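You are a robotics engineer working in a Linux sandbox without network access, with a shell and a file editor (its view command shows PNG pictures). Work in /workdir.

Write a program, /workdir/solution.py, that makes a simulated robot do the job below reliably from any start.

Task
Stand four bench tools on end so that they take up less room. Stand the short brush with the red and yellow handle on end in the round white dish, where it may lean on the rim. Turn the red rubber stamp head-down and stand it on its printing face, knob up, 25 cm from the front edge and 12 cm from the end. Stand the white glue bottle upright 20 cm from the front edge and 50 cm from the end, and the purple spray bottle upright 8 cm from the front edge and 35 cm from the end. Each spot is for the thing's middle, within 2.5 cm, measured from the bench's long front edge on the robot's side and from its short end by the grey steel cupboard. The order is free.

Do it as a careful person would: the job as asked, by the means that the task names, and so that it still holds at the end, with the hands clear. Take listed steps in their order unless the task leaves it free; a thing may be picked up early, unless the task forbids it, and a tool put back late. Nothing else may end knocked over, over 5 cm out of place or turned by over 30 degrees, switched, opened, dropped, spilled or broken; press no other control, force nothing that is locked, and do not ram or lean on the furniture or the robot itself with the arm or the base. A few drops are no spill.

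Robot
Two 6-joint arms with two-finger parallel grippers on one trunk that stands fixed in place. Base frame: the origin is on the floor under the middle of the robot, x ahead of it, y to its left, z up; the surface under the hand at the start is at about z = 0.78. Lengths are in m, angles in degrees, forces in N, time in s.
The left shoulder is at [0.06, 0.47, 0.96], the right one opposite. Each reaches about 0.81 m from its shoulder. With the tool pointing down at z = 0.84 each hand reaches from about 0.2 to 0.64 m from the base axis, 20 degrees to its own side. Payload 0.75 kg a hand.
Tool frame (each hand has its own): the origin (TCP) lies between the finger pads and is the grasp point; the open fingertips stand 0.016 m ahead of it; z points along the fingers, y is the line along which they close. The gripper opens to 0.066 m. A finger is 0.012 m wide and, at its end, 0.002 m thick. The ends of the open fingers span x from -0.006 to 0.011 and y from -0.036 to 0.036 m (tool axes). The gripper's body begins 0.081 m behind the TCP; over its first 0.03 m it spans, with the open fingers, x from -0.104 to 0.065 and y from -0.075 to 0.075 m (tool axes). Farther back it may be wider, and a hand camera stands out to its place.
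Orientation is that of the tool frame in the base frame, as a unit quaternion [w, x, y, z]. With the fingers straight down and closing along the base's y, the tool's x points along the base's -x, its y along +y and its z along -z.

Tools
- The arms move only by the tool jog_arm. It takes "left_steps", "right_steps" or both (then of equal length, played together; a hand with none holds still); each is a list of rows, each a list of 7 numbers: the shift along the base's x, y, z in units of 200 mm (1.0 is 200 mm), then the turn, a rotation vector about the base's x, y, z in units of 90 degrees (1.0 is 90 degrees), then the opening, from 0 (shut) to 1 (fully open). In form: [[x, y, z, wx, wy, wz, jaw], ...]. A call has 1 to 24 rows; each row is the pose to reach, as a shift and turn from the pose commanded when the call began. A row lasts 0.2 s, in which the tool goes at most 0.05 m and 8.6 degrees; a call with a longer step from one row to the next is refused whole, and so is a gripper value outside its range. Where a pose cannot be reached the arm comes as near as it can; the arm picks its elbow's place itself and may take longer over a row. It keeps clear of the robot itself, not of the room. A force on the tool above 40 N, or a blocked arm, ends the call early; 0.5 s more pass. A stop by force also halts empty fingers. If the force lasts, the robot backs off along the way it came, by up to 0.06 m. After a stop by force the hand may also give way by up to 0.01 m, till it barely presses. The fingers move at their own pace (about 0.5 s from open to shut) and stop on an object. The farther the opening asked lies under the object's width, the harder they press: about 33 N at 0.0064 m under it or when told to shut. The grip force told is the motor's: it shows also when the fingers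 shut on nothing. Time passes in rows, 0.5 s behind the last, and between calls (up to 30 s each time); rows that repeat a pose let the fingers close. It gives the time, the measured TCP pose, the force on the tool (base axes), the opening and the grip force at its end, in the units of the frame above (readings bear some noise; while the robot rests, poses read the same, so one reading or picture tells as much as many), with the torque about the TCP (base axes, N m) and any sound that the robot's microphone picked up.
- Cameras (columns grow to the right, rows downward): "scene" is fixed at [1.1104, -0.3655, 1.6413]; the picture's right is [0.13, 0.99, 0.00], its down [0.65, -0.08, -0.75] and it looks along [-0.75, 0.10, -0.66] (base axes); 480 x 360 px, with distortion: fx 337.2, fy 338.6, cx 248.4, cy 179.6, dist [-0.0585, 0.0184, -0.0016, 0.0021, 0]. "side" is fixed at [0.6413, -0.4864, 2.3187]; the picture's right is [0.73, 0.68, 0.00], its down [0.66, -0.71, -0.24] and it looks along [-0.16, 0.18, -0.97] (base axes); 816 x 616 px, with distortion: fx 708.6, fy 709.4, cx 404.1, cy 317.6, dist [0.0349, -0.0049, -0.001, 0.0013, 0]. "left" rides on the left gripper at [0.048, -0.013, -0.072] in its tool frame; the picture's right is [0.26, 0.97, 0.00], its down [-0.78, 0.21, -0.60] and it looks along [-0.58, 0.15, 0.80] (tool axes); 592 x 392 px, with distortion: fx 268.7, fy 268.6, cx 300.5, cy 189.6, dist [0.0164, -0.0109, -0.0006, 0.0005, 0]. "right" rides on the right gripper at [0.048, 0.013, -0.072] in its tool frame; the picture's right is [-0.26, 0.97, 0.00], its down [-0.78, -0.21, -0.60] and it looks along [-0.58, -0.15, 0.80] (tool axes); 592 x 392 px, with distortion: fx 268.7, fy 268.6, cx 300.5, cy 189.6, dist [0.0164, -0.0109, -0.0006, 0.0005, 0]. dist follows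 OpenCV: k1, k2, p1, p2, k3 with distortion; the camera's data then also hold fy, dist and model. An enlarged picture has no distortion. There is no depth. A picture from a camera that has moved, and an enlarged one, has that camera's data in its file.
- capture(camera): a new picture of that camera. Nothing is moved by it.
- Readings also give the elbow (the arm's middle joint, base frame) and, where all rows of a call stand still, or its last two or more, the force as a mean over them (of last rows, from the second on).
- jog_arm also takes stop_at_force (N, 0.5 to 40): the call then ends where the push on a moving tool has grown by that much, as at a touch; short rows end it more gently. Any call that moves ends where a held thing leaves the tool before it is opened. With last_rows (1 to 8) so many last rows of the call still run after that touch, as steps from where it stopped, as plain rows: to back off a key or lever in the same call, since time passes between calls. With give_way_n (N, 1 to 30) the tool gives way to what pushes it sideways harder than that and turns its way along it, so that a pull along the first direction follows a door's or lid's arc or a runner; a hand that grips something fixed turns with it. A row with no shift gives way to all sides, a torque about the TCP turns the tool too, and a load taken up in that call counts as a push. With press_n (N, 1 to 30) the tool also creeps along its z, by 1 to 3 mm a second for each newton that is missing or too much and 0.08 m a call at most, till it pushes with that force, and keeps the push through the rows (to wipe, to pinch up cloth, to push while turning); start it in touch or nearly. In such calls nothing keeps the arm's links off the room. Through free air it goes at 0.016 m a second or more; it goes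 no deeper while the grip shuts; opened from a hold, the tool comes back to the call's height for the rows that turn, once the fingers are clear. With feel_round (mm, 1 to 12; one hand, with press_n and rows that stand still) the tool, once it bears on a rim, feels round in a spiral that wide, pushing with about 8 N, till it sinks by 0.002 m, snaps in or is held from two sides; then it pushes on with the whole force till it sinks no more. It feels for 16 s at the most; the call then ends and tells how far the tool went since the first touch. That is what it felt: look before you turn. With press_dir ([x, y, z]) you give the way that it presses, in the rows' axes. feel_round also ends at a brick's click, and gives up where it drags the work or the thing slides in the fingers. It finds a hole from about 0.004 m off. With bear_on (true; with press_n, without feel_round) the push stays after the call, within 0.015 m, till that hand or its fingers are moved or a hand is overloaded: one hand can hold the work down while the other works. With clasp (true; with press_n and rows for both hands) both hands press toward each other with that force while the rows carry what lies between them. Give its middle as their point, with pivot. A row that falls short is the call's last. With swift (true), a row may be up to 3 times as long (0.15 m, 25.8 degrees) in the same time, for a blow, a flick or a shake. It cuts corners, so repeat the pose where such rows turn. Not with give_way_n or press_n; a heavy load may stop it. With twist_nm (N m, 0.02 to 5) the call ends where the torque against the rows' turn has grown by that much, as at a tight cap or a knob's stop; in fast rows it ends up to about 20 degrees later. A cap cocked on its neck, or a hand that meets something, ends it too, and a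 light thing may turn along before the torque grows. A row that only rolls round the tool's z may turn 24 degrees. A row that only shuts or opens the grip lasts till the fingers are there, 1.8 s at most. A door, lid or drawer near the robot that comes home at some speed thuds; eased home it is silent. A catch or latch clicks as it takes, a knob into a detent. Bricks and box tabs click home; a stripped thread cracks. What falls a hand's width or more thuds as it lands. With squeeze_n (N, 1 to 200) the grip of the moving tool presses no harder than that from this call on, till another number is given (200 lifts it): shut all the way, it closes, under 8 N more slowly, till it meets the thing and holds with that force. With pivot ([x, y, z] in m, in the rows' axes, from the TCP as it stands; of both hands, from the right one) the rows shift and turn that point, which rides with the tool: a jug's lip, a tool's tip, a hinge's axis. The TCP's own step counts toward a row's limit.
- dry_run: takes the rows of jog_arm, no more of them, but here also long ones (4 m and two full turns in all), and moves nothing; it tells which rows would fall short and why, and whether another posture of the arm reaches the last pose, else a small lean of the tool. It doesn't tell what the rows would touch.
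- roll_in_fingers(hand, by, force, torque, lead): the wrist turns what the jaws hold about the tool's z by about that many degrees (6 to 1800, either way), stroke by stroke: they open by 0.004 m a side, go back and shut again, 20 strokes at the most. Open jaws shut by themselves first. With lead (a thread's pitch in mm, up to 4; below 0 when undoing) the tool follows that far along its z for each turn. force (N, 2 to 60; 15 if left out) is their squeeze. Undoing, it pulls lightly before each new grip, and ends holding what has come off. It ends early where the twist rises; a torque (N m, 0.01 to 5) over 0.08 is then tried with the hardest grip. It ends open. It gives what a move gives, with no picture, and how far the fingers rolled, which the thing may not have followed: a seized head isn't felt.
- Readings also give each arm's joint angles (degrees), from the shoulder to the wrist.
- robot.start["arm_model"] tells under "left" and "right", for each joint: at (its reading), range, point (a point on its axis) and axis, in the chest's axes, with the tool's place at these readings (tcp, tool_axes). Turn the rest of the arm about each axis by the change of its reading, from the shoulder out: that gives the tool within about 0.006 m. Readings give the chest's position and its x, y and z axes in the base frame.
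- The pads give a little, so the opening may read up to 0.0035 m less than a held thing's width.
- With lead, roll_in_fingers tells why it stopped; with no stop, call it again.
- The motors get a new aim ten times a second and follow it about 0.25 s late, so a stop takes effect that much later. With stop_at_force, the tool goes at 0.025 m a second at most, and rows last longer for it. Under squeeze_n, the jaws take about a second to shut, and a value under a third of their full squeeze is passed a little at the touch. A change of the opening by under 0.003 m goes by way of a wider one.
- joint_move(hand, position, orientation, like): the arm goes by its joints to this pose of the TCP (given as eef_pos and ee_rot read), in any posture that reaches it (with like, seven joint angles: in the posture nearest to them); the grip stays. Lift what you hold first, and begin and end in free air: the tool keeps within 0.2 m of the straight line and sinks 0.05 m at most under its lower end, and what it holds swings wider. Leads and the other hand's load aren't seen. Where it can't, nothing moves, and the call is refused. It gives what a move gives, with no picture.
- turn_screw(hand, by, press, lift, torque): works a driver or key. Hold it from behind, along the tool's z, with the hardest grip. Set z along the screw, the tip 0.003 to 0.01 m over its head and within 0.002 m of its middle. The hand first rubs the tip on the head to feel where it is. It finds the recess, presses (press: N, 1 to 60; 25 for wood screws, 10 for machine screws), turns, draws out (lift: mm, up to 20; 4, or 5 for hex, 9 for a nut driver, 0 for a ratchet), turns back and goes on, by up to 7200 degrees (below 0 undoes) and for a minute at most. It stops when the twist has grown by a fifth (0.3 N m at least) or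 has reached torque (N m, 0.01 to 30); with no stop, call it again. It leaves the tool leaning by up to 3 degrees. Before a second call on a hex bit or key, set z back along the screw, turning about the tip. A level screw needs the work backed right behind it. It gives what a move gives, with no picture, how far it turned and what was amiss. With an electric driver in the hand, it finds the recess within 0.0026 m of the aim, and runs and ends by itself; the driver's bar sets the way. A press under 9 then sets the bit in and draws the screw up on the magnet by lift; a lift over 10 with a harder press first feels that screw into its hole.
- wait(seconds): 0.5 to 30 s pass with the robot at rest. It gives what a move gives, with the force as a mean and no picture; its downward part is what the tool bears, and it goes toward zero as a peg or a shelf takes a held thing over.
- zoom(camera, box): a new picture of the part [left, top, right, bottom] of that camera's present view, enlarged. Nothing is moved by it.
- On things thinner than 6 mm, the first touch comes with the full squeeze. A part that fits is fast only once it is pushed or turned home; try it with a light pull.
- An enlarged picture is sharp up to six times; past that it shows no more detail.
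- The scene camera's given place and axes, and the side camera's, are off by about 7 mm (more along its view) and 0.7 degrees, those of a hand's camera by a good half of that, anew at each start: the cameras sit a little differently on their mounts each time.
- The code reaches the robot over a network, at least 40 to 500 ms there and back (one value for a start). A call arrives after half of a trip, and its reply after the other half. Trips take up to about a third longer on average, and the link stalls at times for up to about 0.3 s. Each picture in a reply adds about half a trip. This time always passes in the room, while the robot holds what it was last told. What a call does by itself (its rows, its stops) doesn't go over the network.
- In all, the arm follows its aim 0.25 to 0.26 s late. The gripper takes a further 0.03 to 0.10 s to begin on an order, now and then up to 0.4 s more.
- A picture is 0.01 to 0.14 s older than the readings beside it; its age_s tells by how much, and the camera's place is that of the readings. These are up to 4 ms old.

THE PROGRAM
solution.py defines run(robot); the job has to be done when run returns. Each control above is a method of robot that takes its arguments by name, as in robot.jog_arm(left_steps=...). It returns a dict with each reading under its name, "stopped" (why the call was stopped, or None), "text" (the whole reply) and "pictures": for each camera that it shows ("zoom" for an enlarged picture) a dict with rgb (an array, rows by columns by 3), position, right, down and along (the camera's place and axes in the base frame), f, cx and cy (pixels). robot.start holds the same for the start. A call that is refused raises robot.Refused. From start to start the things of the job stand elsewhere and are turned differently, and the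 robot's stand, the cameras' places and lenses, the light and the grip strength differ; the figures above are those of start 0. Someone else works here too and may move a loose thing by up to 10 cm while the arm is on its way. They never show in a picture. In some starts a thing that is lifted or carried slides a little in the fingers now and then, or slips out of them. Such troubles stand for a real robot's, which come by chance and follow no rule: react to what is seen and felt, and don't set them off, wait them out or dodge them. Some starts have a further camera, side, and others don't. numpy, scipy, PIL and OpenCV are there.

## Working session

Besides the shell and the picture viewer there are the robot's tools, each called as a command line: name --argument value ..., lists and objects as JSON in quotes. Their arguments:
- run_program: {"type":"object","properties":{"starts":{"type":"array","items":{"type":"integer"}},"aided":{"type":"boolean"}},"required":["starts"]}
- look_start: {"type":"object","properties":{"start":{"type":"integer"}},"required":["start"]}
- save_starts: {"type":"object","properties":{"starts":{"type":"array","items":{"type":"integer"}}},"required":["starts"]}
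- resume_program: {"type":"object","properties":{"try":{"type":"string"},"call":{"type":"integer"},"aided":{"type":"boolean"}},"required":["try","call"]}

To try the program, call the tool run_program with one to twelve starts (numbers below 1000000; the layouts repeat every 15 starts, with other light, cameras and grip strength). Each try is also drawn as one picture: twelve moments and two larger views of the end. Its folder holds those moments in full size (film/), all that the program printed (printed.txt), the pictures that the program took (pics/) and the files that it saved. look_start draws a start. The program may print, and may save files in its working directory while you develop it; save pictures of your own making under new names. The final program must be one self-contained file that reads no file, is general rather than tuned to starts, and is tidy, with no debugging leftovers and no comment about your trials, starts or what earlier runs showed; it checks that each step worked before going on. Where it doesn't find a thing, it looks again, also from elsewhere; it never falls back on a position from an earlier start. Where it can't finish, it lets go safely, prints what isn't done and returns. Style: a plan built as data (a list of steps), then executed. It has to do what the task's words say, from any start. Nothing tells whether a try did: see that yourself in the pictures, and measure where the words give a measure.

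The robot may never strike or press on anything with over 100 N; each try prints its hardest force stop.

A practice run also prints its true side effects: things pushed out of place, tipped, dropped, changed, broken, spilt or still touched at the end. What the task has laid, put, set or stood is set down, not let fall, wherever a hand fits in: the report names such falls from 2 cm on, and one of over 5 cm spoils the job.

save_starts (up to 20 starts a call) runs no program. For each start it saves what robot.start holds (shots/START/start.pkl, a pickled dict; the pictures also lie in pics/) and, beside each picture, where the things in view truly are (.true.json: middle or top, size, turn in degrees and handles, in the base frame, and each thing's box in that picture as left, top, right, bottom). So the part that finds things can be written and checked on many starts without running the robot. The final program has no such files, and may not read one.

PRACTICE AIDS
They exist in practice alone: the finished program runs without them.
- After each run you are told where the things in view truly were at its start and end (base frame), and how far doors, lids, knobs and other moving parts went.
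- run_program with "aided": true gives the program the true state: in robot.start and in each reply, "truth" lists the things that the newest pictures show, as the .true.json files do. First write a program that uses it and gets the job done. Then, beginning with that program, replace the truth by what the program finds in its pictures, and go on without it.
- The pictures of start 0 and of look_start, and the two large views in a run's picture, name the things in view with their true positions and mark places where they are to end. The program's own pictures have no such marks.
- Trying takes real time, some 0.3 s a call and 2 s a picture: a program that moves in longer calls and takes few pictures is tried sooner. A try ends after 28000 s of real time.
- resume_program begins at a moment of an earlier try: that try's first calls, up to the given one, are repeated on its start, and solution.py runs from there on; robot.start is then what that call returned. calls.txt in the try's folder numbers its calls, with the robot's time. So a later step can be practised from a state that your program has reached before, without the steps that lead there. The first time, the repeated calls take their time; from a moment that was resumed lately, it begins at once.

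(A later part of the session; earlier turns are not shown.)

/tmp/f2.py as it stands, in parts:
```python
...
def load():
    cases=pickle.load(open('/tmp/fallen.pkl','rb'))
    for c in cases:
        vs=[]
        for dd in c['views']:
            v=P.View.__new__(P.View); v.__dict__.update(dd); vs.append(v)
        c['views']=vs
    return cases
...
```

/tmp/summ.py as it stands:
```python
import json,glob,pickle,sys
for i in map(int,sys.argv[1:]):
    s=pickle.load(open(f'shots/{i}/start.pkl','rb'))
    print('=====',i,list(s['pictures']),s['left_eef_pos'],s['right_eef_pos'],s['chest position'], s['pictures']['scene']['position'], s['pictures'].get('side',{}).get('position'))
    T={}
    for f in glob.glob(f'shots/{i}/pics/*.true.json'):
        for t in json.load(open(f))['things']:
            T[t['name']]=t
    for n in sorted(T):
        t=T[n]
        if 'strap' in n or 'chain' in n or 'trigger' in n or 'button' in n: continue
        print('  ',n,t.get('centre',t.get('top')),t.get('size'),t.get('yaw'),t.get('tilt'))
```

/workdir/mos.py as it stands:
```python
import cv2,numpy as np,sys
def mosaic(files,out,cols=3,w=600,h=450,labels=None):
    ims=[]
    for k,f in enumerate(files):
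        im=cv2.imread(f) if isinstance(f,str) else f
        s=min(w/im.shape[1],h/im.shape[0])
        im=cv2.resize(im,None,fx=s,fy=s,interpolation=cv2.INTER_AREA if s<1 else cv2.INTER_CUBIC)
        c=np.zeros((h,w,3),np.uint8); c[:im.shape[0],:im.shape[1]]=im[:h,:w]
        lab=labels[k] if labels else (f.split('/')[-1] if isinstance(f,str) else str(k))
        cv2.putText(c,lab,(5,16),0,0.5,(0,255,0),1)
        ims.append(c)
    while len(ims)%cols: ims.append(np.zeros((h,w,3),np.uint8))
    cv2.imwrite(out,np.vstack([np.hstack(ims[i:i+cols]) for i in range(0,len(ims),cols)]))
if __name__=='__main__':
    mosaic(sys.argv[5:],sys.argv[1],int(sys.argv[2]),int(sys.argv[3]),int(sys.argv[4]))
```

run_program --starts '[55,2063,2019,2016,30,6006,2068,2056,2083,2059]' --aided true

```text
start 55: the program ran to its end; ended at 505 s after 342 calls; force stops 0; side effects: none; picture: runs/024_start55/film.png
truly, at the start (base frame, m): suede brush middle [0.299, 0.059, 0.79], turned -162.0 degrees; dip dish top [0.457, -0.032, 0.788], turned 30.0 degrees; shoe cleaner spray middle [0.349, 0.262, 0.892], turned 0.0 degrees; bench end top [0.42, 0.11, 0.78], turned -90.0 degrees; pre-inked stamp middle [0.566, 0.121, 0.795], turned -91.0 degrees; glue bottle middle [0.375, -0.295, 0.867], turned 153.0 degrees; packing strip top [0.39, -0.47, 0.78], turned -90.0 degrees; shoe cleaner spray trigger middle [0.318, 0.262, 0.96], turned to -0.0 degrees (shut 0.0, open 20.0); solid toe form middle [0.378, 0.121, 0.796], turned -89.0 degrees; dipping dish middle [0.457, -0.032, 0.803], turned 30.0 degrees; short end of the ankle strap middle [0.561, -0.179, 0.866]; short end of the ankle strap middle [0.562, -0.267, 0.866]; parcel scale tare button middle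 [0.564, -0.07, 0.799], slid to -0.0 (shut 0.0, open 0.002); ankle strap middle [0.598, -0.212, 0.843]; silver left shoe ankle chain middle [0.619, -0.219, 0.827], turned to 0.0 degrees (shut -70.0, open 70.0); ankle strap middle [0.594, -0.303, 0.841]
truly, at the end (base frame, m): suede brush middle [0.43, -0.023, 0.854], turned -18.0 degrees; dip dish top [0.451, -0.028, 0.788], turned 32.0 degrees; shoe cleaner spray middle [0.334, -0.002, 0.892], turned -45.0 degrees; bench end top [0.42, 0.11, 0.78], turned -90.0 degrees; pre-inked stamp middle [0.502, 0.229, 0.816], turned -76.0 degrees; glue bottle middle [0.451, -0.15, 0.867], turned -162.0 degrees; packing strip top [0.39, -0.47, 0.78], turned -90.0 degrees
truly, parts that move: shoe cleaner spray trigger turns from 0 (shut) to 20 (open) degrees: -0 at the start, -0 to -0 on the way, -0 at the end; parcel scale tare button slides from 0 (shut) to 2 (open) mm: -0 at the start, -0 to -0 on the way, -0 at the end; silver left shoe ankle chain turns from -70 (shut) to 70 (open) degrees: 0 at the start, 0 to 0 on the way, 0 at the end; heat dial turns from -45 (shut) to 45 (open) degrees: -45 at the start, -45 to -45 on the way, -45 at the end; blower switch turns from -12 (shut) to 12 (open) degrees: -12 at the start, -12 to -12 on the way, -12 at the end; blower head turns from -30 (shut) to 25 (open) degrees: -0 at the start, -0 to -0 on the way, -0 at the end; silver right shoe ankle chain turns from -70 (shut) to 70 (open) degrees: 0 at the start, 0 to 0 on the way, 0 at the end

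start 2063: the program ran to its end; ended at 573 s after 331 calls; force stops 0; side effects: none; picture: runs/024_start2063/film.png
truly, at the start (base frame, m): suede brush middle [0.274, 0.035, 0.79], turned -53.0 degrees; dip dish top [0.4, -0.047, 0.788], turned -177.0 degrees; shoe cleaner spray middle [0.264, 0.286, 0.892], turned 0.0 degrees; bench end top [0.37, 0.11, 0.78], turned -90.0 degrees; pre-inked stamp middle [0.516, 0.121, 0.795], turned -91.0 degrees; glue bottle middle [0.305, -0.157, 0.867], turned -64.0 degrees; packing strip top [0.34, -0.47, 0.78], turned -90.0 degrees; dipping dish middle [0.4, -0.047, 0.803], turned -177.0 degrees; solid toe form middle [0.326, 0.12, 0.796], turned -90.0 degrees; short end of the ankle strap middle [0.511, -0.179, 0.866]; parcel scale tare button middle [0.514, -0.07, 0.799], slid to -0.0 (shut 0.0, open 0.002); short end of the ankle strap middle [0.512, -0.267, 0.866]; ankle strap middle [0.548, -0.212, 0.843]; blower switch middle [0.639, 0.16, 0.836], turned to -12.0 degrees (shut -12.0, open 12.0); heat dial middle [0.638, 0.235, 0.84], turned to -45.0 degrees (shut -45.0, open 45.0); silver left shoe ankle chain middle [0.569, -0.219, 0.827], turned to 0.0 degrees (shut -70.0, open 70.0)
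truly, at the end (base frame, m): suede brush middle [0.408, -0.023, 0.854], turned -102.0 degrees; dip dish top [0.401, -0.044, 0.788], turned -178.0 degrees; shoe cleaner spray middle [0.286, 0.001, 0.892], turned -59.0 degrees; bench end top [0.37, 0.11, 0.78], turned -90.0 degrees; pre-inked stamp middle [0.458, 0.227, 0.816], turned -76.0 degrees; glue bottle middle [0.405, -0.149, 0.867], turned -57.0 degrees; packing strip top [0.34, -0.47, 0.78], turned -90.0 degrees
truly, parts that move: parcel scale tare button slides from 0 (shut) to 2 (open) mm: -0 at the start, -0 to -0 on the way, -0 at the end; blower switch turns from -12 (shut) to 12 (open) degrees: -12 at the start, -12 to -12 on the way, -12 at the end; heat dial turns from -45 (shut) to 45 (open) degrees: -45 at the start, -45 to -45 on the way, -45 at the end; silver left shoe ankle chain turns from -70 (shut) to 70 (open) degrees: 0 at the start, 0 to 0 on the way, 0 at the end; silver right shoe ankle chain turns from -70 (shut) to 70 (open) degrees: 0 at the start, 0 to 0 on the way, 0 at the end; shoe cleaner spray trigger turns from 0 (shut) to 20 (open) degrees: -0 at the start, -0 to -0 on the way, -0 at the end; blower head turns from -30 (shut) to 25 (open) degrees: -0 at the start, -0 to -0 on the way, -0 at the end; blower fan turns from 0 (shut) to 360 (open) degrees: 0 at the start, 0 to 0 on the way, 0 at the end

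start 2019: the program ran to its end; ended at 732 s after 452 calls; force stops 1, the hardest at 40 N; side effects: none; picture: runs/024_start2019/film.png
truly, at the start (base frame, m): suede brush middle [0.241, -0.049, 0.79], turned 71.0 degrees; dip dish top [0.41, 0.021, 0.788], turned -56.0 degrees; shoe cleaner spray middle [0.269, 0.226, 0.892], turned 0.0 degrees; bench end top [0.37, 0.16, 0.78], turned -90.0 degrees; pre-inked stamp middle [0.516, 0.171, 0.795], turned -91.0 degrees; glue bottle middle [0.335, -0.262, 0.867], turned -100.0 degrees; packing strip top [0.34, -0.42, 0.78], turned -90.0 degrees; shoe cleaner spray trigger middle [0.238, 0.226, 0.96], turned to -0.0 degrees (shut 0.0, open 20.0); short end of the ankle strap middle [0.511, -0.129, 0.866]; short end of the ankle strap middle [0.512, -0.218, 0.866]; dipping dish middle [0.41, 0.021, 0.803], turned -56.0 degrees; ankle strap middle [0.548, -0.162, 0.843]; solid toe form middle [0.326, 0.17, 0.796], turned -90.0 degrees; parcel scale tare button middle [0.514, -0.02, 0.799], slid to -0.0 (shut 0.0, open 0.002); ankle strap middle [0.544, -0.254, 0.841]; silver left shoe ankle chain middle [0.569, -0.169, 0.827], turned to 0.0 degrees (shut -70.0, open 70.0)
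truly, at the end (base frame, m): suede brush middle [0.382, 0.021, 0.854], turned -1.0 degrees; dip dish top [0.403, 0.018, 0.788], turned -57.0 degrees; shoe cleaner spray middle [0.278, 0.048, 0.892], turned 15.0 degrees; bench end top [0.37, 0.16, 0.78], turned -90.0 degrees; pre-inked stamp middle [0.453, 0.279, 0.816], turned 0.0 degrees; glue bottle middle [0.403, -0.099, 0.867], turned -54.0 degrees; packing strip top [0.34, -0.42, 0.78], turned -90.0 degrees; lid of the front GOLD EU 36 box middle [0.289, -0.898, 0.938], turned -89.0 degrees
truly, parts that move: shoe cleaner spray trigger turns from 0 (shut) to 20 (open) degrees: -0 at the start, -0 to -0 on the way, -0 at the end; parcel scale tare button slides from 0 (shut) to 2 (open) mm: -0 at the start, -0 to -0 on the way, -0 at the end; silver left shoe ankle chain turns from -70 (shut) to 70 (open) degrees: 0 at the start, 0 to 0 on the way, 0 at the end; silver right shoe ankle chain turns from -70 (shut) to 70 (open) degrees: 0 at the start, 0 to 0 on the way, 0 at the end; blower switch turns from -12 (shut) to 12 (open) degrees: -12 at the start, -12 to -12 on the way, -12 at the end; blower head turns from -30 (shut) to 25 (open) degrees: -0 at the start, -0 to -0 on the way, -0 at the end; heat dial turns from -45 (shut) to 45 (open) degrees: -45 at the start, -45 to -45 on the way, -45 at the end; print key slides from 0 (shut) to 2 (open) mm: -0 at the start, -0 to -0 on the way, -0 at the end
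Setback: the stamp is not to be seen in the hand

start 2016: the program ran to its end; ended at 679 s after 392 calls; force stops 0; side effects: none; picture: runs/024_start2016/film.png
truly, at the start (base frame, m): suede brush middle [0.301, 0.018, 0.79], turned 41.0 degrees; dip dish top [0.475, 0.045, 0.788], turned 12.0 degrees; shoe cleaner spray middle [0.334, 0.363, 0.892], turned 0.0 degrees; bench end top [0.42, 0.16, 0.78], turned -90.0 degrees; pre-inked stamp middle [0.566, 0.171, 0.795], turned -91.0 degrees; glue bottle middle [0.374, -0.143, 0.867], turned 92.0 degrees; packing strip top [0.39, -0.42, 0.78], turned -90.0 degrees; shoe cleaner spray trigger middle [0.303, 0.363, 0.96], turned to -0.0 degrees (shut 0.0, open 20.0); solid toe form middle [0.376, 0.17, 0.796], turned -90.0 degrees; dipping dish middle [0.475, 0.045, 0.803], turned 12.0 degrees; short end of the ankle strap middle [0.561, -0.129, 0.866]; parcel scale tare button middle [0.564, -0.02, 0.799], slid to -0.0 (shut 0.0, open 0.002); short end of the ankle strap middle [0.562, -0.217, 0.866]; ankle strap middle [0.598, -0.162, 0.843]; blower switch middle [0.689, 0.21, 0.836], turned to -12.0 degrees (shut -12.0, open 12.0); heat dial middle [0.688, 0.285, 0.84], turned to -45.0 degrees (shut -45.0, open 45.0)
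truly, at the end (base frame, m): suede brush middle [0.449, 0.033, 0.854], turned 13.0 degrees; dip dish top [0.47, 0.04, 0.788], turned 11.0 degrees; shoe cleaner spray middle [0.329, 0.054, 0.892], turned -44.0 degrees; bench end top [0.42, 0.16, 0.78], turned -90.0 degrees; pre-inked stamp middle [0.503, 0.281, 0.816], turned -77.0 degrees; glue bottle middle [0.456, -0.095, 0.867], turned 100.0 degrees; packing strip top [0.39, -0.42, 0.78], turned -90.0 degrees; lid of the front GOLD EU 36 box middle [0.339, -0.898, 0.938], turned -89.0 degrees
truly, parts that move: shoe cleaner spray trigger turns from 0 (shut) to 20 (open) degrees: -0 at the start, -0 to -0 on the way, -0 at the end; parcel scale tare button slides from 0 (shut) to 2 (open) mm: -0 at the start, -0 to -0 on the way, -0 at the end; blower switch turns from -12 (shut) to 12 (open) degrees: -12 at the start, -12 to -12 on the way, -12 at the end; heat dial turns from -45 (shut) to 45 (open) degrees: -45 at the start, -45 to -45 on the way, -45 at the end; silver left shoe ankle chain turns from -70 (shut) to 70 (open) degrees: 0 at the start, 0 to 0 on the way, 0 at the end; blower head turns from -30 (shut) to 25 (open) degrees: -0 at the start, -0 to -0 on the way, -0 at the end; silver right shoe ankle chain turns from -70 (shut) to 70 (open) degrees: 0 at the start, 0 to 0 on the way, 0 at the end; print key slides from 0 (shut) to 2 (open) mm: -0 at the start, -0 to -0 on the way, -0 at the end
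Setback: stopped in row 16 (right hand): the held thing left the tool; the commanded pose is now the measured one

start 30: the program ran to its end; ended at 489 s after 319 calls; force stops 0; side effects: none; picture: runs/024_start30/film.png
truly, at the start (base frame, m): suede brush middle [0.285, -0.028, 0.79], turned 98.0 degrees; dip dish top [0.413, -0.041, 0.788], turned -18.0 degrees; shoe cleaner spray middle [0.298, 0.197, 0.892], turned 0.0 degrees; bench end top [0.37, 0.11, 0.78], turned -90.0 degrees; pre-inked stamp middle [0.516, 0.121, 0.795], turned -91.0 degrees; glue bottle middle [0.321, -0.323, 0.867], turned -21.0 degrees; packing strip top [0.34, -0.47, 0.78], turned -90.0 degrees; shoe cleaner spray trigger middle [0.267, 0.197, 0.96], turned to -0.0 degrees (shut 0.0, open 20.0); solid toe form middle [0.326, 0.12, 0.796], turned -90.0 degrees; dipping dish middle [0.413, -0.041, 0.803], turned -18.0 degrees; blower switch middle [0.639, 0.16, 0.836], turned to -12.0 degrees (shut -12.0, open 12.0); heat dial middle [0.638, 0.235, 0.84], turned to -45.0 degrees (shut -45.0, open 45.0); short end of the ankle strap middle [0.511, -0.179, 0.866]; parcel scale tare button middle [0.514, -0.07, 0.799], slid to -0.0 (shut 0.0, open 0.002); blower head middle [0.728, 0.2, 0.945], turned to -0.0 degrees (shut -30.0, open 25.0); short end of the ankle strap middle [0.512, -0.267, 0.866]
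truly, at the end (base frame, m): suede brush middle [0.387, -0.031, 0.854], turned -17.0 degrees; dip dish top [0.406, -0.04, 0.788], turned -19.0 degrees; shoe cleaner spray middle [0.283, 0.0, 0.892], turned -45.0 degrees; bench end top [0.37, 0.11, 0.78], turned -90.0 degrees; pre-inked stamp middle [0.455, 0.229, 0.816], turned -91.0 degrees; glue bottle middle [0.411, -0.148, 0.867], turned 25.0 degrees; packing strip top [0.34, -0.47, 0.78], turned -90.0 degrees
truly, parts that move: shoe cleaner spray trigger turns from 0 (shut) to 20 (open) degrees: -0 at the start, -0 to -0 on the way, -0 at the end; blower switch turns from -12 (shut) to 12 (open) degrees: -12 at the start, -12 to -12 on the way, -12 at the end; heat dial turns from -45 (shut) to 45 (open) degrees: -45 at the start, -45 to -45 on the way, -45 at the end; parcel scale tare button slides from 0 (shut) to 2 (open) mm: -0 at the start, -0 to -0 on the way, -0 at the end; blower head turns from -30 (shut) to 25 (open) degrees: -0 at the start, -0 to -0 on the way, -0 at the end; silver left shoe ankle chain turns from -70 (shut) to 70 (open) degrees: 0 at the start, 0 to 0 on the way, 0 at the end; silver right shoe ankle chain turns from -70 (shut) to 70 (open) degrees: 0 at the start, 0 to 0 on the way, 0 at the end; print key slides from 0 (shut) to 2 (open) mm: -0 at the start, -0 to -0 on the way, -0 at the end

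start 6006: the program ran to its end; ended at 654 s after 334 calls; force stops 0; side effects: none; picture: runs/024_start6006/film.png
truly, at the start (base frame, m): suede brush middle [0.301, 0.018, 0.79], turned 41.0 degrees; dip dish top [0.475, 0.045, 0.788], turned 12.0 degrees; shoe cleaner spray middle [0.334, 0.363, 0.892], turned 0.0 degrees; bench end top [0.42, 0.16, 0.78], turned -90.0 degrees; pre-inked stamp middle [0.566, 0.171, 0.795], turned -91.0 degrees; glue bottle middle [0.374, -0.143, 0.867], turned 92.0 degrees; packing strip top [0.39, -0.42, 0.78], turned -90.0 degrees; shoe cleaner spray trigger middle [0.303, 0.363, 0.96], turned to -0.0 degrees (shut 0.0, open 20.0); short end of the ankle strap middle [0.561, -0.129, 0.866]; dipping dish middle [0.475, 0.045, 0.803], turned 12.0 degrees; short end of the ankle strap middle [0.562, -0.217, 0.866]; parcel scale tare button middle [0.564, -0.02, 0.799], slid to -0.0 (shut 0.0, open 0.002); ankle strap middle [0.598, -0.162, 0.843]; solid toe form middle [0.376, 0.17, 0.796], turned -90.0 degrees; silver left shoe ankle chain middle [0.619, -0.169, 0.827], turned to 0.0 degrees (shut -70.0, open 70.0); ankle strap middle [0.594, -0.253, 0.841]
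truly, at the end (base frame, m): suede brush middle [0.447, 0.042, 0.854], turned 14.0 degrees; dip dish top [0.468, 0.046, 0.788], turned 14.0 degrees; shoe cleaner spray middle [0.336, 0.05, 0.892], turned -60.0 degrees; bench end top [0.42, 0.16, 0.78], turned -90.0 degrees; pre-inked stamp middle [0.502, 0.276, 0.816], turned -60.0 degrees; glue bottle middle [0.452, -0.1, 0.867], turned 76.0 degrees; packing strip top [0.39, -0.42, 0.78], turned -90.0 degrees; lid of the front GOLD EU 36 box middle [0.339, -0.898, 0.938], turned -89.0 degrees
truly, parts that move: shoe cleaner spray trigger turns from 0 (shut) to 20 (open) degrees: -0 at the start, -0 to -0 on the way, -0 at the end; parcel scale tare button slides from 0 (shut) to 2 (open) mm: -0 at the start, -0 to -0 on the way, -0 at the end; silver left shoe ankle chain turns from -70 (shut) to 70 (open) degrees: 0 at the start, 0 to 0 on the way, 0 at the end; blower switch turns from -12 (shut) to 12 (open) degrees: -12 at the start, -12 to -12 on the way, -12 at the end; heat dial turns from -45 (shut) to 45 (open) degrees: -45 at the start, -45 to -45 on the way, -45 at the end; blower head turns from -30 (shut) to 25 (open) degrees: -0 at the start, -0 to -0 on the way, -0 at the end; silver right shoe ankle chain turns from -70 (shut) to 70 (open) degrees: 0 at the start, 0 to 0 on the way, 0 at the end; print key slides from 0 (shut) to 2 (open) mm: -0 at the start, -0 to -0 on the way, -0 at the end

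start 2068: the program ran to its end; ended at 532 s after 328 calls; force stops 0; side effects: none; picture: runs/024_start2068/film.png
truly, at the start (base frame, m): suede brush middle [0.337, 0.054, 0.79], turned 78.0 degrees; dip dish top [0.465, -0.015, 0.788], turned -26.0 degrees; shoe cleaner spray middle [0.334, 0.218, 0.892], turned 0.0 degrees; bench end top [0.42, 0.11, 0.78], turned -90.0 degrees; pre-inked stamp middle [0.566, 0.121, 0.795], turned -91.0 degrees; glue bottle middle [0.372, -0.15, 0.867], turned 19.0 degrees; packing strip top [0.39, -0.47, 0.78], turned -90.0 degrees; dipping dish middle [0.465, -0.015, 0.803], turned -26.0 degrees; short end of the ankle strap middle [0.561, -0.179, 0.866]; solid toe form middle [0.423, 0.126, 0.796], turned -90.0 degrees; short end of the ankle strap middle [0.562, -0.267, 0.866]; parcel scale tare button middle [0.564, -0.07, 0.799], slid to -0.0 (shut 0.0, open 0.002); ankle strap middle [0.598, -0.212, 0.843]; silver left shoe ankle chain middle [0.619, -0.219, 0.827], turned to 0.0 degrees (shut -70.0, open 70.0); left party shoe middle [0.661, -0.185, 0.834], turned -86.0 degrees; ankle strap middle [0.594, -0.303, 0.841]
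truly, at the end (base frame, m): suede brush middle [0.44, -0.008, 0.854], turned -16.0 degrees; dip dish top [0.46, -0.015, 0.788], turned -26.0 degrees; shoe cleaner spray middle [0.338, -0.002, 0.892], turned -60.0 degrees; bench end top [0.42, 0.11, 0.78], turned -90.0 degrees; pre-inked stamp middle [0.504, 0.227, 0.816], turned -76.0 degrees; glue bottle middle [0.455, -0.154, 0.867], turned -1.0 degrees; packing strip top [0.39, -0.47, 0.78], turned -90.0 degrees
truly, parts that move: parcel scale tare button slides from 0 (shut) to 2 (open) mm: -0 at the start, -0 to -0 on the way, -0 at the end; silver left shoe ankle chain turns from -70 (shut) to 70 (open) degrees: 0 at the start, 0 to 0 on the way, 0 at the end; shoe cleaner spray trigger turns from 0 (shut) to 20 (open) degrees: -0 at the start, -0 to -0 on the way, -0 at the end; heat dial turns from -45 (shut) to 45 (open) degrees: -45 at the start, -45 to -45 on the way, -45 at the end; blower switch turns from -12 (shut) to 12 (open) degrees: -12 at the start, -12 to -12 on the way, -12 at the end; blower head turns from -30 (shut) to 25 (open) degrees: -0 at the start, -0 to -0 on the way, -0 at the end; silver right shoe ankle chain turns from -70 (shut) to 70 (open) degrees: 0 at the start, 0 to 0 on the way, 0 at the end

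start 2056: the program ran to its end; ended at 645 s after 360 calls; force stops 0; side effects: none; picture: runs/024_start2056/film.png
truly, at the start (base frame, m): suede brush middle [0.264, -0.076, 0.79], turned 129.0 degrees; dip dish top [0.426, -0.022, 0.788], turned -81.0 degrees; shoe cleaner spray middle [0.294, 0.185, 0.892], turned 0.0 degrees; bench end top [0.37, 0.11, 0.78], turned -90.0 degrees; pre-inked stamp middle [0.516, 0.121, 0.795], turned -91.0 degrees; glue bottle middle [0.339, -0.175, 0.867], turned -176.0 degrees; packing strip top [0.34, -0.47, 0.78], turned -90.0 degrees; shoe cleaner spray trigger middle [0.263, 0.185, 0.96], turned to -0.0 degrees (shut 0.0, open 20.0); solid toe form middle [0.326, 0.12, 0.796], turned -90.0 degrees; dipping dish middle [0.426, -0.022, 0.803], turned -81.0 degrees; short end of the ankle strap middle [0.511, -0.179, 0.866]; heat dial middle [0.638, 0.235, 0.84], turned to -45.0 degrees (shut -45.0, open 45.0); blower switch middle [0.64, 0.16, 0.836], turned to -12.0 degrees (shut -12.0, open 12.0); parcel scale tare button middle [0.514, -0.07, 0.799], slid to -0.0 (shut 0.0, open 0.002); short end of the ankle strap middle [0.512, -0.268, 0.866]; ankle strap middle [0.548, -0.212, 0.843]
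truly, at the end (base frame, m): suede brush middle [0.399, -0.021, 0.854], turned 2.0 degrees; dip dish top [0.422, -0.024, 0.788], turned -82.0 degrees; shoe cleaner spray middle [0.279, 0.003, 0.892], turned -46.0 degrees; bench end top [0.37, 0.11, 0.78], turned -90.0 degrees; pre-inked stamp middle [0.453, 0.229, 0.816], turned -89.0 degrees; glue bottle middle [0.401, -0.148, 0.867], turned 173.0 degrees; packing strip top [0.34, -0.47, 0.78], turned -90.0 degrees
truly, parts that move: shoe cleaner spray trigger turns from 0 (shut) to 20 (open) degrees: -0 at the start, -0 to -0 on the way, -0 at the end; heat dial turns from -45 (shut) to 45 (open) degrees: -45 at the start, -45 to -45 on the way, -45 at the end; blower switch turns from -12 (shut) to 12 (open) degrees: -12 at the start, -12 to -12 on the way, -12 at the end; parcel scale tare button slides from 0 (shut) to 2 (open) mm: -0 at the start, -0 to -0 on the way, -0 at the end; silver left shoe ankle chain turns from -70 (shut) to 70 (open) degrees: 0 at the start, 0 to 0 on the way, 0 at the end; blower head turns from -30 (shut) to 25 (open) degrees: -0 at the start, -0 to -0 on the way, -0 at the end; silver right shoe ankle chain turns from -70 (shut) to 70 (open) degrees: 0 at the start, 0 to 0 on the way, 0 at the end; print key slides from 0 (shut) to 2 (open) mm: -0 at the start, -0 to -0 on the way, -0 at the end

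start 2083: the program ran to its end; ended at 651 s after 350 calls; force stops 0; side effects: none; picture: runs/024_start2083/film.png
truly, at the start (base frame, m): suede brush middle [0.337, 0.054, 0.79], turned 78.0 degrees; dip dish top [0.465, -0.015, 0.788], turned -26.0 degrees; shoe cleaner spray middle [0.334, 0.218, 0.892], turned 0.0 degrees; bench end top [0.42, 0.11, 0.78], turned -90.0 degrees; pre-inked stamp middle [0.566, 0.121, 0.795], turned -91.0 degrees; glue bottle middle [0.372, -0.15, 0.867], turned 19.0 degrees; packing strip top [0.39, -0.47, 0.78], turned -90.0 degrees; shoe cleaner spray trigger middle [0.303, 0.218, 0.96], turned to -0.0 degrees (shut 0.0, open 20.0); dipping dish middle [0.465, -0.015, 0.803], turned -26.0 degrees; solid toe form middle [0.423, 0.126, 0.796], turned -90.0 degrees; short end of the ankle strap middle [0.561, -0.179, 0.866]; parcel scale tare button middle [0.564, -0.07, 0.799], slid to -0.0 (shut 0.0, open 0.002); short end of the ankle strap middle [0.562, -0.268, 0.866]; ankle strap middle [0.598, -0.212, 0.843]; silver left shoe ankle chain middle [0.619, -0.219, 0.827], turned to 0.0 degrees (shut -70.0, open 70.0); left party shoe middle [0.661, -0.185, 0.834], turned -86.0 degrees
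truly, at the end (base frame, m): suede brush middle [0.441, -0.006, 0.854], turned -16.0 degrees; dip dish top [0.46, -0.014, 0.788], turned -26.0 degrees; shoe cleaner spray middle [0.333, 0.005, 0.892], turned -33.0 degrees; bench end top [0.42, 0.11, 0.78], turned -90.0 degrees; pre-inked stamp middle [0.503, 0.227, 0.816], turned -59.0 degrees; glue bottle middle [0.452, -0.147, 0.867], turned 25.0 degrees; packing strip top [0.39, -0.47, 0.78], turned -90.0 degrees
truly, parts that move: shoe cleaner spray trigger turns from 0 (shut) to 20 (open) degrees: -0 at the start, -0 to -0 on the way, -0 at the end; parcel scale tare button slides from 0 (shut) to 2 (open) mm: -0 at the start, -0 to -0 on the way, -0 at the end; silver left shoe ankle chain turns from -70 (shut) to 70 (open) degrees: 0 at the start, 0 to 0 on the way, 0 at the end; heat dial turns from -45 (shut) to 45 (open) degrees: -45 at the start, -45 to -45 on the way, -45 at the end; blower switch turns from -12 (shut) to 12 (open) degrees: -12 at the start, -12 to -12 on the way, -12 at the end; blower head turns from -30 (shut) to 25 (open) degrees: -0 at the start, -0 to -0 on the way, -0 at the end; silver right shoe ankle chain turns from -70 (shut) to 70 (open) degrees: 0 at the start, 0 to 0 on the way, 0 at the end

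start 2059: the program ran to its end; ended at 623 s after 399 calls; force stops 0; side effects: none; picture: runs/024_start2059/film.png
truly, at the start (base frame, m): suede brush middle [0.258, 0.046, 0.79], turned -33.0 degrees; dip dish top [0.415, -0.03, 0.788], turned -114.0 degrees; shoe cleaner spray middle [0.291, 0.227, 0.892], turned 0.0 degrees; bench end top [0.37, 0.11, 0.78], turned -90.0 degrees; pre-inked stamp middle [0.516, 0.121, 0.795], turned -91.0 degrees; glue bottle middle [0.333, -0.3, 0.867], turned 104.0 degrees; packing strip top [0.34, -0.47, 0.78], turned -90.0 degrees; shoe cleaner spray trigger middle [0.26, 0.227, 0.96], turned to -0.0 degrees (shut 0.0, open 20.0); solid toe form middle [0.326, 0.12, 0.796], turned -90.0 degrees; short end of the ankle strap middle [0.511, -0.179, 0.866]; dipping dish middle [0.415, -0.03, 0.803], turned -114.0 degrees; short end of the ankle strap middle [0.512, -0.267, 0.866]; parcel scale tare button middle [0.514, -0.07, 0.799], slid to -0.0 (shut 0.0, open 0.002); ankle strap middle [0.548, -0.212, 0.843]; silver left shoe ankle chain middle [0.569, -0.219, 0.827], turned to 0.0 degrees (shut -70.0, open 70.0); ankle strap middle [0.544, -0.303, 0.841]
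truly, at the end (base frame, m): suede brush middle [0.425, -0.005, 0.854], turned -106.0 degrees; dip dish top [0.417, -0.025, 0.788], turned -113.0 degrees; shoe cleaner spray middle [0.284, -0.003, 0.892], turned 43.0 degrees; bench end top [0.37, 0.11, 0.78], turned -90.0 degrees; pre-inked stamp middle [0.452, 0.229, 0.816], turned -15.0 degrees; glue bottle middle [0.408, -0.151, 0.867], turned 138.0 degrees; packing strip top [0.34, -0.47, 0.78], turned -90.0 degrees
truly, parts that move: shoe cleaner spray trigger turns from 0 (shut) to 20 (open) degrees: -0 at the start, -0 to -0 on the way, -0 at the end; parcel scale tare button slides from 0 (shut) to 2 (open) mm: -0 at the start, -0 to -0 on the way, -0 at the end; silver left shoe ankle chain turns from -70 (shut) to 70 (open) degrees: 0 at the start, 0 to 0 on the way, 0 at the end; blower switch turns from -12 (shut) to 12 (open) degrees: -12 at the start, -12 to -12 on the way, -12 at the end; blower head turns from -30 (shut) to 25 (open) degrees: -0 at the start, -0 to -0 on the way, -0 at the end; heat dial turns from -45 (shut) to 45 (open) degrees: -45 at the start, -45 to -45 on the way, -45 at the end; silver right shoe ankle chain turns from -70 (shut) to 70 (open) degrees: 0 at the start, 0 to 0 on the way, 0 at the end; print key slides from 0 (shut) to 2 (open) mm: -0 at the start, -0 to -0 on the way, -0 at the end
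```

```bash
cd /workdir; cat dev/summ.py | head -30; python3 dev/summ.py 024_start2019 | cut -c1-190 | tail -70
```

```text
"""python3 dev/summ.py RUN... : the notable lines of the traces, and what moved by itself"""
import sys,glob,re,pickle,numpy as np
for pat in sys.argv[1:]:
  for run in sorted(glob.glob(f'/workdir/runs/{pat}*')):
    L=open(run+'/trace.txt').read().split('\n'); out=[]
    for l in L:
        m=re.search(r'look moved (\d+)',l); h=re.search(r'change \[(.*?)\] \[(.*?)\]',l); s=re.search(r'follow.* s([\d.]+) b([\d.]+)',l); o=re.search(r'set down off \[(.*?)\] \[(.*?)\]',l)
        if 'PLAN' in l: out.append('\n  '+re.sub(r'PLAN (\w{4})\w*( bottle)? (\w)\w+ (\w)\w+ cost',r'\1 \3\4',l))
        elif ('!!' in l or 'GAVE' in l or 'TEXT' in l or 'Error' in l or 'lower False' in l or ('find' in l and out) or (m and int(m[1])>9) or (s and float(s[1])-2*float(s[2])<0.45)
              or (h and (max(abs(np.array(eval(h[1]))))>5 or max(abs(np.array(eval(h[2]))))>6)) or (o and (max(abs(np.array(eval(o[1]))))>7 or max(abs(np.array(eval(o[2]))))>4))): out.append('\n      '+re.sub(r'\s+',' ',l)[:170])
    print(run.split('/')[-1],L[-2].split()[0] if len(L)>1 else '',''.join(out))
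024_start2019 #452 
  #43 brus rs 8.2 at [0,5,37] tilt 105
  #91 brus rf 1.3 at [0,5,99] tilt 75
      #146 find brush e177 s0.75 b0.07 c[386,21,853] tilt 1 | err [4,0,-1] true tilt 90 foot 8
  #151 glue rf 0.4 at [0,0,144] tilt 0
  #191 spra lf 0.3 at [0,0,178] tilt 0
      #206 find spray bottle e251 s0.61 b0.03 c[275,225,893] tilt 0 | err [6,-1,1] true tilt 0 foot 0
      #212 find spray bottle e185 s0.54 b0.03 c[275,226,893] tilt 0 | err [6,0,1] true tilt 0 foot 0
  #239 stam ls 8.7 at [0,-2,60] tilt 100
  #285 stam lf 1.3 at [0,-2,61] tilt 60
      #324 !! send Trouble('stopped in row 4 (left hand): the force on the tool passed its limit at 40 N (the readings are from after the stop); the commanded pose is now the m
      #324 !! travel Trouble('stopped in row 4 (left hand): the force on the tool passed its limit at 40 N (the readings are from after the stop); the commanded pose is now the
      #328 GAVE UP
      #330 !! perform Trouble('the stamp is not to be seen in the hand')
      #372 find brush e802 s0.60 b0.07 c[386,20,855] tilt 1 | err [4,-1,1] true tilt 90 foot 8
      #372 find dish e651 s0.77 b0.03 c[409,18,803] tilt 0 | err [6,0,0] true tilt 0 foot 0
      #372 find glue bottle e741 s0.92 b0.00 c[408,-100,868] tilt 0 | err [5,-1,1] true tilt 0 foot 0
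      #372 find spray bottle e1675 s0.68 b0.05 c[283,48,893] tilt 0 | err [5,0,1] true tilt 0 foot 0
      #372 find stamp e546 s0.78 b0.15 c[468,206,816] tilt 0 | err [5,-1,0] true tilt 0 foot 0
  #372 stam lf 0.2 at [-2,0,61] tilt 60
      #452 find brush e848 s0.65 b0.07 c[386,21,854] tilt 2 | err [4,0,0] true tilt 90 foot 8
      #452 find dish e729 s0.82 b0.03 c[409,18,803] tilt 0 | err [6,0,0] true tilt 0 foot 0
      #452 find glue bottle e709 s0.90 b0.01 c[408,-100,868] tilt 0 | err [5,-1,1] true tilt 0 foot 0
      #452 find spray bottle e1212 s0.67 b0.03 c[283,47,893] tilt 0 | err [5,-1,1] true tilt 0 foot 0
      #452 find stamp e439 s0.76 b0.15 c[459,278,816] tilt 0 | err [6,-1,0] true tilt 0 foot 0
```

```bash
cd /workdir; grep -n -E "^#(2[3-9][0-9]|3[0-3][0-9]) " runs/024_start2019/trace.txt | sed -E 's/\s+/ /g' | cut -c1-200 | tail -42; cat dev/rows.py | head -20; cat dev/pics.py | head -8
```

```text
116:#244 review bare 0.05 0.12 0.03 0.01 0.05
117:#245 glance match 28/47 [-1,0,-1] [2,0,0]
118:#247 follow stamp e126 s0.75 b0.01 c[522,171,795] tilt 90 | err [6,0,0] true tilt 90 foot 0
119:#247 look moved 1
120:#249 glance match 11/35 [-1,0,0] [0,0,0]
121:#251 follow stamp e103 s0.70 b0.01 c[522,171,795] tilt 90 | err [6,0,0] true tilt 90 foot 0
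122:#251 look moved 2
123:#257 lower True 0.8/3 96.8/4 94.7/6 94.6/9 94.5/13 94.5/1 tip 1.8
124:#258 grasp w25.7 off [1,-2,1]
125:#261 glance no match of 16
126:#263 in hand e70 s0.62 b0.01 change [-1,0,0] [0,-1,0] c[524,170,816] tilt 88 | err [6,-1,-1] true tilt 89 foot 21 w25.7
127:#266 travel left [37,39,81,-9,66,-63] off [1,-1,2]
128:#267 glance no match of 21
129:#269 in hand e105 s0.88 b0.02 change [1,1,-1] [0,0,0] c[461,178,811] tilt 90 | err [6,1,-1] true tilt 92 foot 16 w25.7
130:#278 lower True 6.4/5 1.9/3 99.3/4 95.8/5 95.7/10 95.6/14 95.8/-2 tip 2.2
131:#278 set down off [-2,1,0] [0,0,0]
132:#281 glance match 17/47 [0,0,0] [1,1,0]
133:#283 follow stamp e145 s0.80 b0.02 c[458,180,795] tilt 90 | err [6,0,0] true tilt 90 foot 0
134:#283 look moved 3
135:#285 review bare 0.12 0.03 0.01 0.05 0.01
136:#285 PLAN stamp left final cost 1.3 at [0,-2,61] tilt 60
137:#289 travel left [16,26,96,35,60,75] off [2,-1,2]
138:#291 review bare 0.01 0.12 0.03 0.01 0.05
139:#292 glance match 12/36 [0,0,-1] [0,0,-1]
140:#294 follow stamp e194 s0.93 b0.03 c[458,180,795] tilt 90 | err [6,0,0] true tilt 90 foot 0
141:#294 look moved 1
142:#296 glance no match of 18
143:#298 follow stamp e192 s0.95 b0.03 c[458,180,795] tilt 90 | err [6,0,0] true tilt 90 foot 0
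144:#298 look moved 0
145:#304 lower True 2.8/5 98.8/4 95.9/5 95.5/8 95.4/12 95.4/-2 tip 3.0
146:#305 grasp w25.3 off [0,0,1]
147:#308 glance no match of 11
148:#310 in hand e160 s0.92 b0.02 change [0,0,0] [-1,0,1] c[459,179,816] tilt 90 | err [6,0,0] true tilt 90 foot 21 w25.3
149:#315 travel left [46,24,125,-97,52,138] off [1,-1,5]
150:#316 glance match 9/19 [-1,-2,0] [-1,1,-3]
151:#323 travel left [22,34,96,39,51,74] off [11,-8,33]
152:#324 !! send Trouble('stopped in row 4 (left hand): the force on the tool passed its limit at 40 N (the readings are from after the stop); the commanded pose is now the measured one')
153:#324 !! travel Trouble('stopped in row 4 (left hand): the force on the tool passed its limit at 40 N (the readings are from after the stop); the commanded pose is now the measured one')
154:#328 lower True 24.6/-0 24.7/1 24.6/4 24.8/7 24.8/-8 tip 33.0
155:#328 GAVE UP
156:#330 !! perform Trouble('the stamp is not to be seen in the hand')
157:#332 travel left [-20,-30,90,0,100,0] off [5,0,5]
import pickle,sys
d=pickle.load(open(f'/workdir/runs/{sys.argv[1]}/rec.pkl','rb')); s=sys.argv[2]; name=sys.argv[5] if len(sys.argv)>5 else None
for i in range(int(sys.argv[3]),min(int(sys.argv[4])+1,len(d['log']))):
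    n,kw,r=d['log'][i]
    if n=='jog_arm' and s+'_steps' in kw: print(i,len(kw[s+'_steps']),r['t'],r[s+'_eef_pos'],r[s+'_ft_force'],r[s+'_grip_width'],r[s+'_finger_force'],r['stopped'] or '')
    elif name:
        for t in r.get('truth') or []:
            if name in t['name'] and 'tilt' in t: print(i,n,kw.get('camera'),t['centre'],t['yaw'],t['tilt'],t['foot_top_z']); break
"""python3 dev/pics.py RUN cols w h call... -> v/a.png ; RUN:call also allowed"""
import sys,glob,pickle
from mos import mosaic
def files(run):
    f=sorted(glob.glob(f'/workdir/runs/{run}/pics/*.png'),key=lambda f:int(f.split('/')[-1].split('_')[0]))
    d=pickle.load(open(f'/workdir/runs/{run}/rec.pkl','rb')); calls=[i for i,(n,kw,r) in enumerate(d['log']) if n in('zoom','capture')]
    return dict(zip(calls,[x for x in f if '/000_' not in x]))
if __name__=='__main__':
```

```bash
cd /workdir; python3 dev/rows.py 024_start2019 left 304 334 stamp | cut -c1-150; python3 dev/pics.py 024_start2019 3 420 315 308 309 310 316 317 318
```

```text
304 2 426.7 [0.4557, 0.2045, 0.7954] [-0.5, -1.2, -1.5] 0.0498 0.0 
305 3 428.1 [0.4559, 0.2048, 0.7955] [0.8, -0.7, 0.3] 0.0253 32.4 
306 4 429.5 [0.453, 0.2064, 0.8126] [-2.5, 0.0, -8.6] 0.0253 32.9 
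307 2 430.5 [0.4563, 0.2043, 0.8155] [-1.1, 0.1, -7.4] 0.0253 32.9 
308 capture left [0.453, 0.179, 0.816] -8.0 90 [0.8, 0.831]
309 zoom scene [0.453, 0.179, 0.816] -8.0 90 [0.801, 0.831]
310 zoom side [0.453, 0.179, 0.816] -8.0 90 [0.801, 0.831]
311 5 435.0 [0.4552, 0.2051, 0.8651] [-1.4, 0.2, -9.6] 0.0271 32.9 
312 18 439.2 [0.4145, 0.2789, 0.8469] [13.2, -7.6, -6.4] 0.0271 32.4 
313 18 443.4 [0.4539, 0.3177, 0.8787] [4.8, -4.2, 1.6] 0.0264 33.0 
314 13 446.6 [0.4565, 0.282, 0.8853] [3.2, -1.0, 1.2] 0.0264 33.4 
315 4 447.9 [0.4579, 0.2823, 0.8631] [2.0, -3.2, 4.7] 0.0264 33.0 
316 capture left [0.478, 0.285, 0.862] -73.0 97 [0.842, 0.882]
317 zoom scene [0.478, 0.285, 0.862] -73.0 97 [0.842, 0.882]
318 zoom side [0.478, 0.285, 0.862] -73.0 97 [0.842, 0.882]
319 5 452.6 [0.456, 0.2834, 0.8905] [-1.5, 1.6, -9.4] 0.0264 32.6 
320 18 456.8 [0.4386, 0.3357, 0.8737] [-2.3, 0.9, -8.8] 0.0264 32.8 
321 18 461.0 [0.428, 0.2414, 0.8467] [-13.5, 5.7, 1.1] 0.0264 33.2 
322 13 464.2 [0.4557, 0.2074, 0.8617] [-14.1, 4.8, 1.7] 0.0264 33.1 
323 5 465.8 [0.467, 0.1985, 0.8442] [-2.4, 1.1, 28.1] 0.0239 32.6 
324 4 469.0 [0.4599, 0.2006, 0.8246] [-2.9, 0.8, -0.4] 0.0215 32.8 stopped in row 4 (left hand): the force on the tool passed its limit at 40 N (the r
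325 2 470.0 [0.4613, 0.2002, 0.8247] [7.0, -2.0, 1.4] 0.0215 32.8 
326 2 470.9 [0.4615, 0.1999, 0.8246] [7.3, -1.7, 4.4] 0.0215 32.8 
327 2 471.9 [0.4623, 0.1995, 0.8248] [3.1, -0.1, 7.0] 0.0215 33.2 
328 2 472.9 [0.4624, 0.1993, 0.8248] [7.5, -2.3, -7.7] 0.0215 32.6 
329 3 474.4 [0.4628, 0.199, 0.8258] [7.9, -4.0, -6.2] 0.0505 0.1 
330 13 477.6 [0.4686, 0.2422, 0.9076] [0.3, -2.1, -7.7] 0.0505 0.1 
331 18 482.5 [0.2811, 0.5474, 1.2161] [2.3, -2.5, -9.4] 0.0505 0.1 
332 1 483.4 [0.2805, 0.548, 1.217] [1.9, -0.6, -6.8] 0.0505 0.1 
333 zoom scene [0.463, 0.207, 0.816] -8.0 0 [0.78, 0.852]
334 zoom scene [0.463, 0.207, 0.816] -8.0 0 [0.78, 0.852]
```

View /workdir/v/a.png

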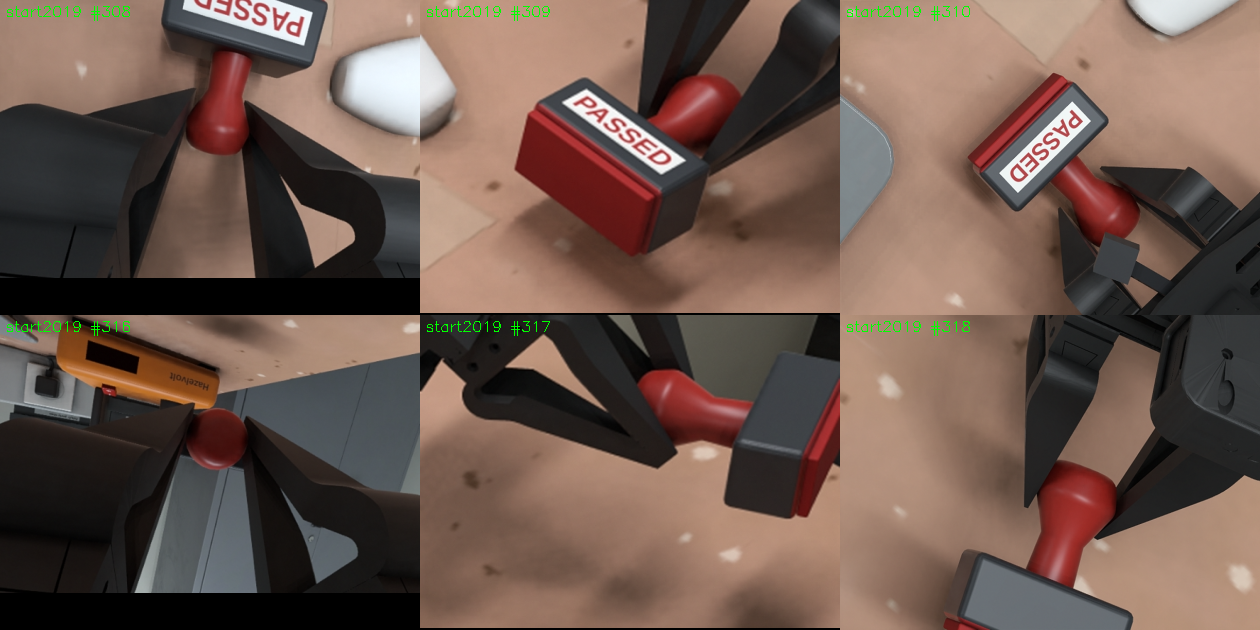

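```bash
cd /workdir; python3 - <<'EOF'
import pickle,glob,numpy as np
for run in sorted(glob.glob('runs/01[68]_*')+glob.glob('runs/024_*')):
    try: d=pickle.load(open(run+'/rec.pkl','rb'))
    except Exception: continue
    out=[]; last={}
    for i,(n,kw,r) in enumerate(d['log']):
        if n!='jog_arm': continue
        for s in ('left','right'):
            if s+'_steps' not in kw: continue
            rows=kw[s+'_steps']; w=r[s+'_grip_width']
            if rows[-1][6]==0:
                if s in last and abs(w-last[s])>0.00065: out.append(f"#{i}({len(rows)}r z{r[s+'_eef_pos'][2]:.2f}) {last[s]*1e3:.1f}>{w*1e3:.1f}")
                last[s]=w
            else: last.pop(s,None)
    if out: print(run[5:],'; '.join(out))
EOF
python3 dev/summ.py 024_start2016 | cut -c1-170 | head -24
```

```text
016_start15 #62(18r z0.87) 25.9>0.0; #390(10r z0.92) 27.3>0.1; #563(9r z0.92) 27.7>26.1; #676(2r z0.88) 26.7>0.0; #735(18r z0.96) 27.3>26.0; #891(13r z0.94) 26.4>0.1; #1211(18r z0.94) 27.3>26.3
016_start17 #420(18r z0.95) 25.8>25.1; #471(18r z0.83) 26.1>25.4
018_start45 #146(2r z0.95) 28.9>14.5
018_start51 #160(18r z1.01) 32.8>23.6; #252(4r z0.81) 25.6>26.3; #253(2r z0.82) 26.3>25.6
024_start2016 #67(18r z0.86) 25.9>0.1
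024_start2019 #311(5r z0.87) 25.3>27.1; #313(18r z0.88) 27.1>26.4; #323(5r z0.84) 26.4>23.9; #324(4r z0.82) 23.9>21.5
024_start2059 #161(2r z0.98) 32.4>23.8; #193(5r z0.98) 32.7>23.8
024_start2063 #209(16r z0.83) 25.3>26.1; #215(13r z0.83) 26.0>22.8
024_start2083 #156(4r z0.98) 32.7>23.4
024_start55 #159(4r z0.98) 32.8>31.8; #160(2r z0.98) 31.8>24.7
024_start2016 #392 
  #43 brus rf 0.9 at [0,5,99] tilt 75
      #67 !! send Trouble('stopped in row 16 (right hand): the held thing left the tool; the commanded pose is now the measured one')
      #67 !! travel Trouble('stopped in row 16 (right hand): the held thing left the tool; the commanded pose is now the measured one')
      #69 !! perform Trouble('stopped in row 16 (right hand): the held thing left the tool; the commanded pose is now the measured one')
      #111 find brush e1111 s0.82 b0.07 c[307,1,790] tilt 90 | err [8,-2,0] true tilt 0 foot 0
      #111 find dish e506 s0.77 b0.01 c[484,42,806] tilt 4 | err [9,-3,3] true tilt 0 foot 0
      #111 find glue bottle e631 s0.92 b0.01 c[381,-146,868] tilt 0 | err [7,-3,1] true tilt 0 foot 0
      #111 find spray bottle e520 s0.63 b0.06 c[345,361,893] tilt 0 | err [11,-2,1] true tilt 0 foot 0
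      #111 find stamp e652 s0.86 b0.05 c[577,167,795] tilt 90 | err [11,-4,0] true tilt 90 foot 0
  #111 brus rf 1.2 at [0,5,97] tilt 85
  #166 glue rf 0.5 at [1,-1,144] tilt 15
  #207 spra lf 0.5 at [-1,0,178] tilt 10
      #249 find spray bottle e162 s0.56 b0.04 c[340,50,893] tilt 0 | err [11,-4,1] true tilt 0 foot 0
  #251 stam ls 10.1 at [0,-2,59] tilt 110
  #299 stam lf 1.3 at [0,-2,61] tilt 60
      #331 in hand e137 s0.81 b0.07 change [-2,-1,-3] [-1,21,4] c[527,281,832] tilt 22 | err [12,-3,3] true tilt 24 foot 8 w26.9
      #391 find brush e853 s0.69 b0.05 c[457,30,855] tilt 1 | err [8,-3,1] true tilt 90 foot 8
      #391 find dish e565 s0.77 b0.02 c[479,37,803] tilt 0 | err [9,-3,0] true tilt 0 foot 0
      #391 find glue bottle e560 s0.93 b0.01 c[464,-99,868] tilt 0 | err [8,-4,1] true tilt 0 foot 0
      #391 find spray bottle e1184 s0.66 b0.05 c[337,51,893] tilt 0 | err [8,-3,1] true tilt 0 foot 0
      #391 find stamp e334 s0.82 b0.08 c[515,278,816] tilt 0 | err [12,-3,0] true tilt 0 foot 0
```

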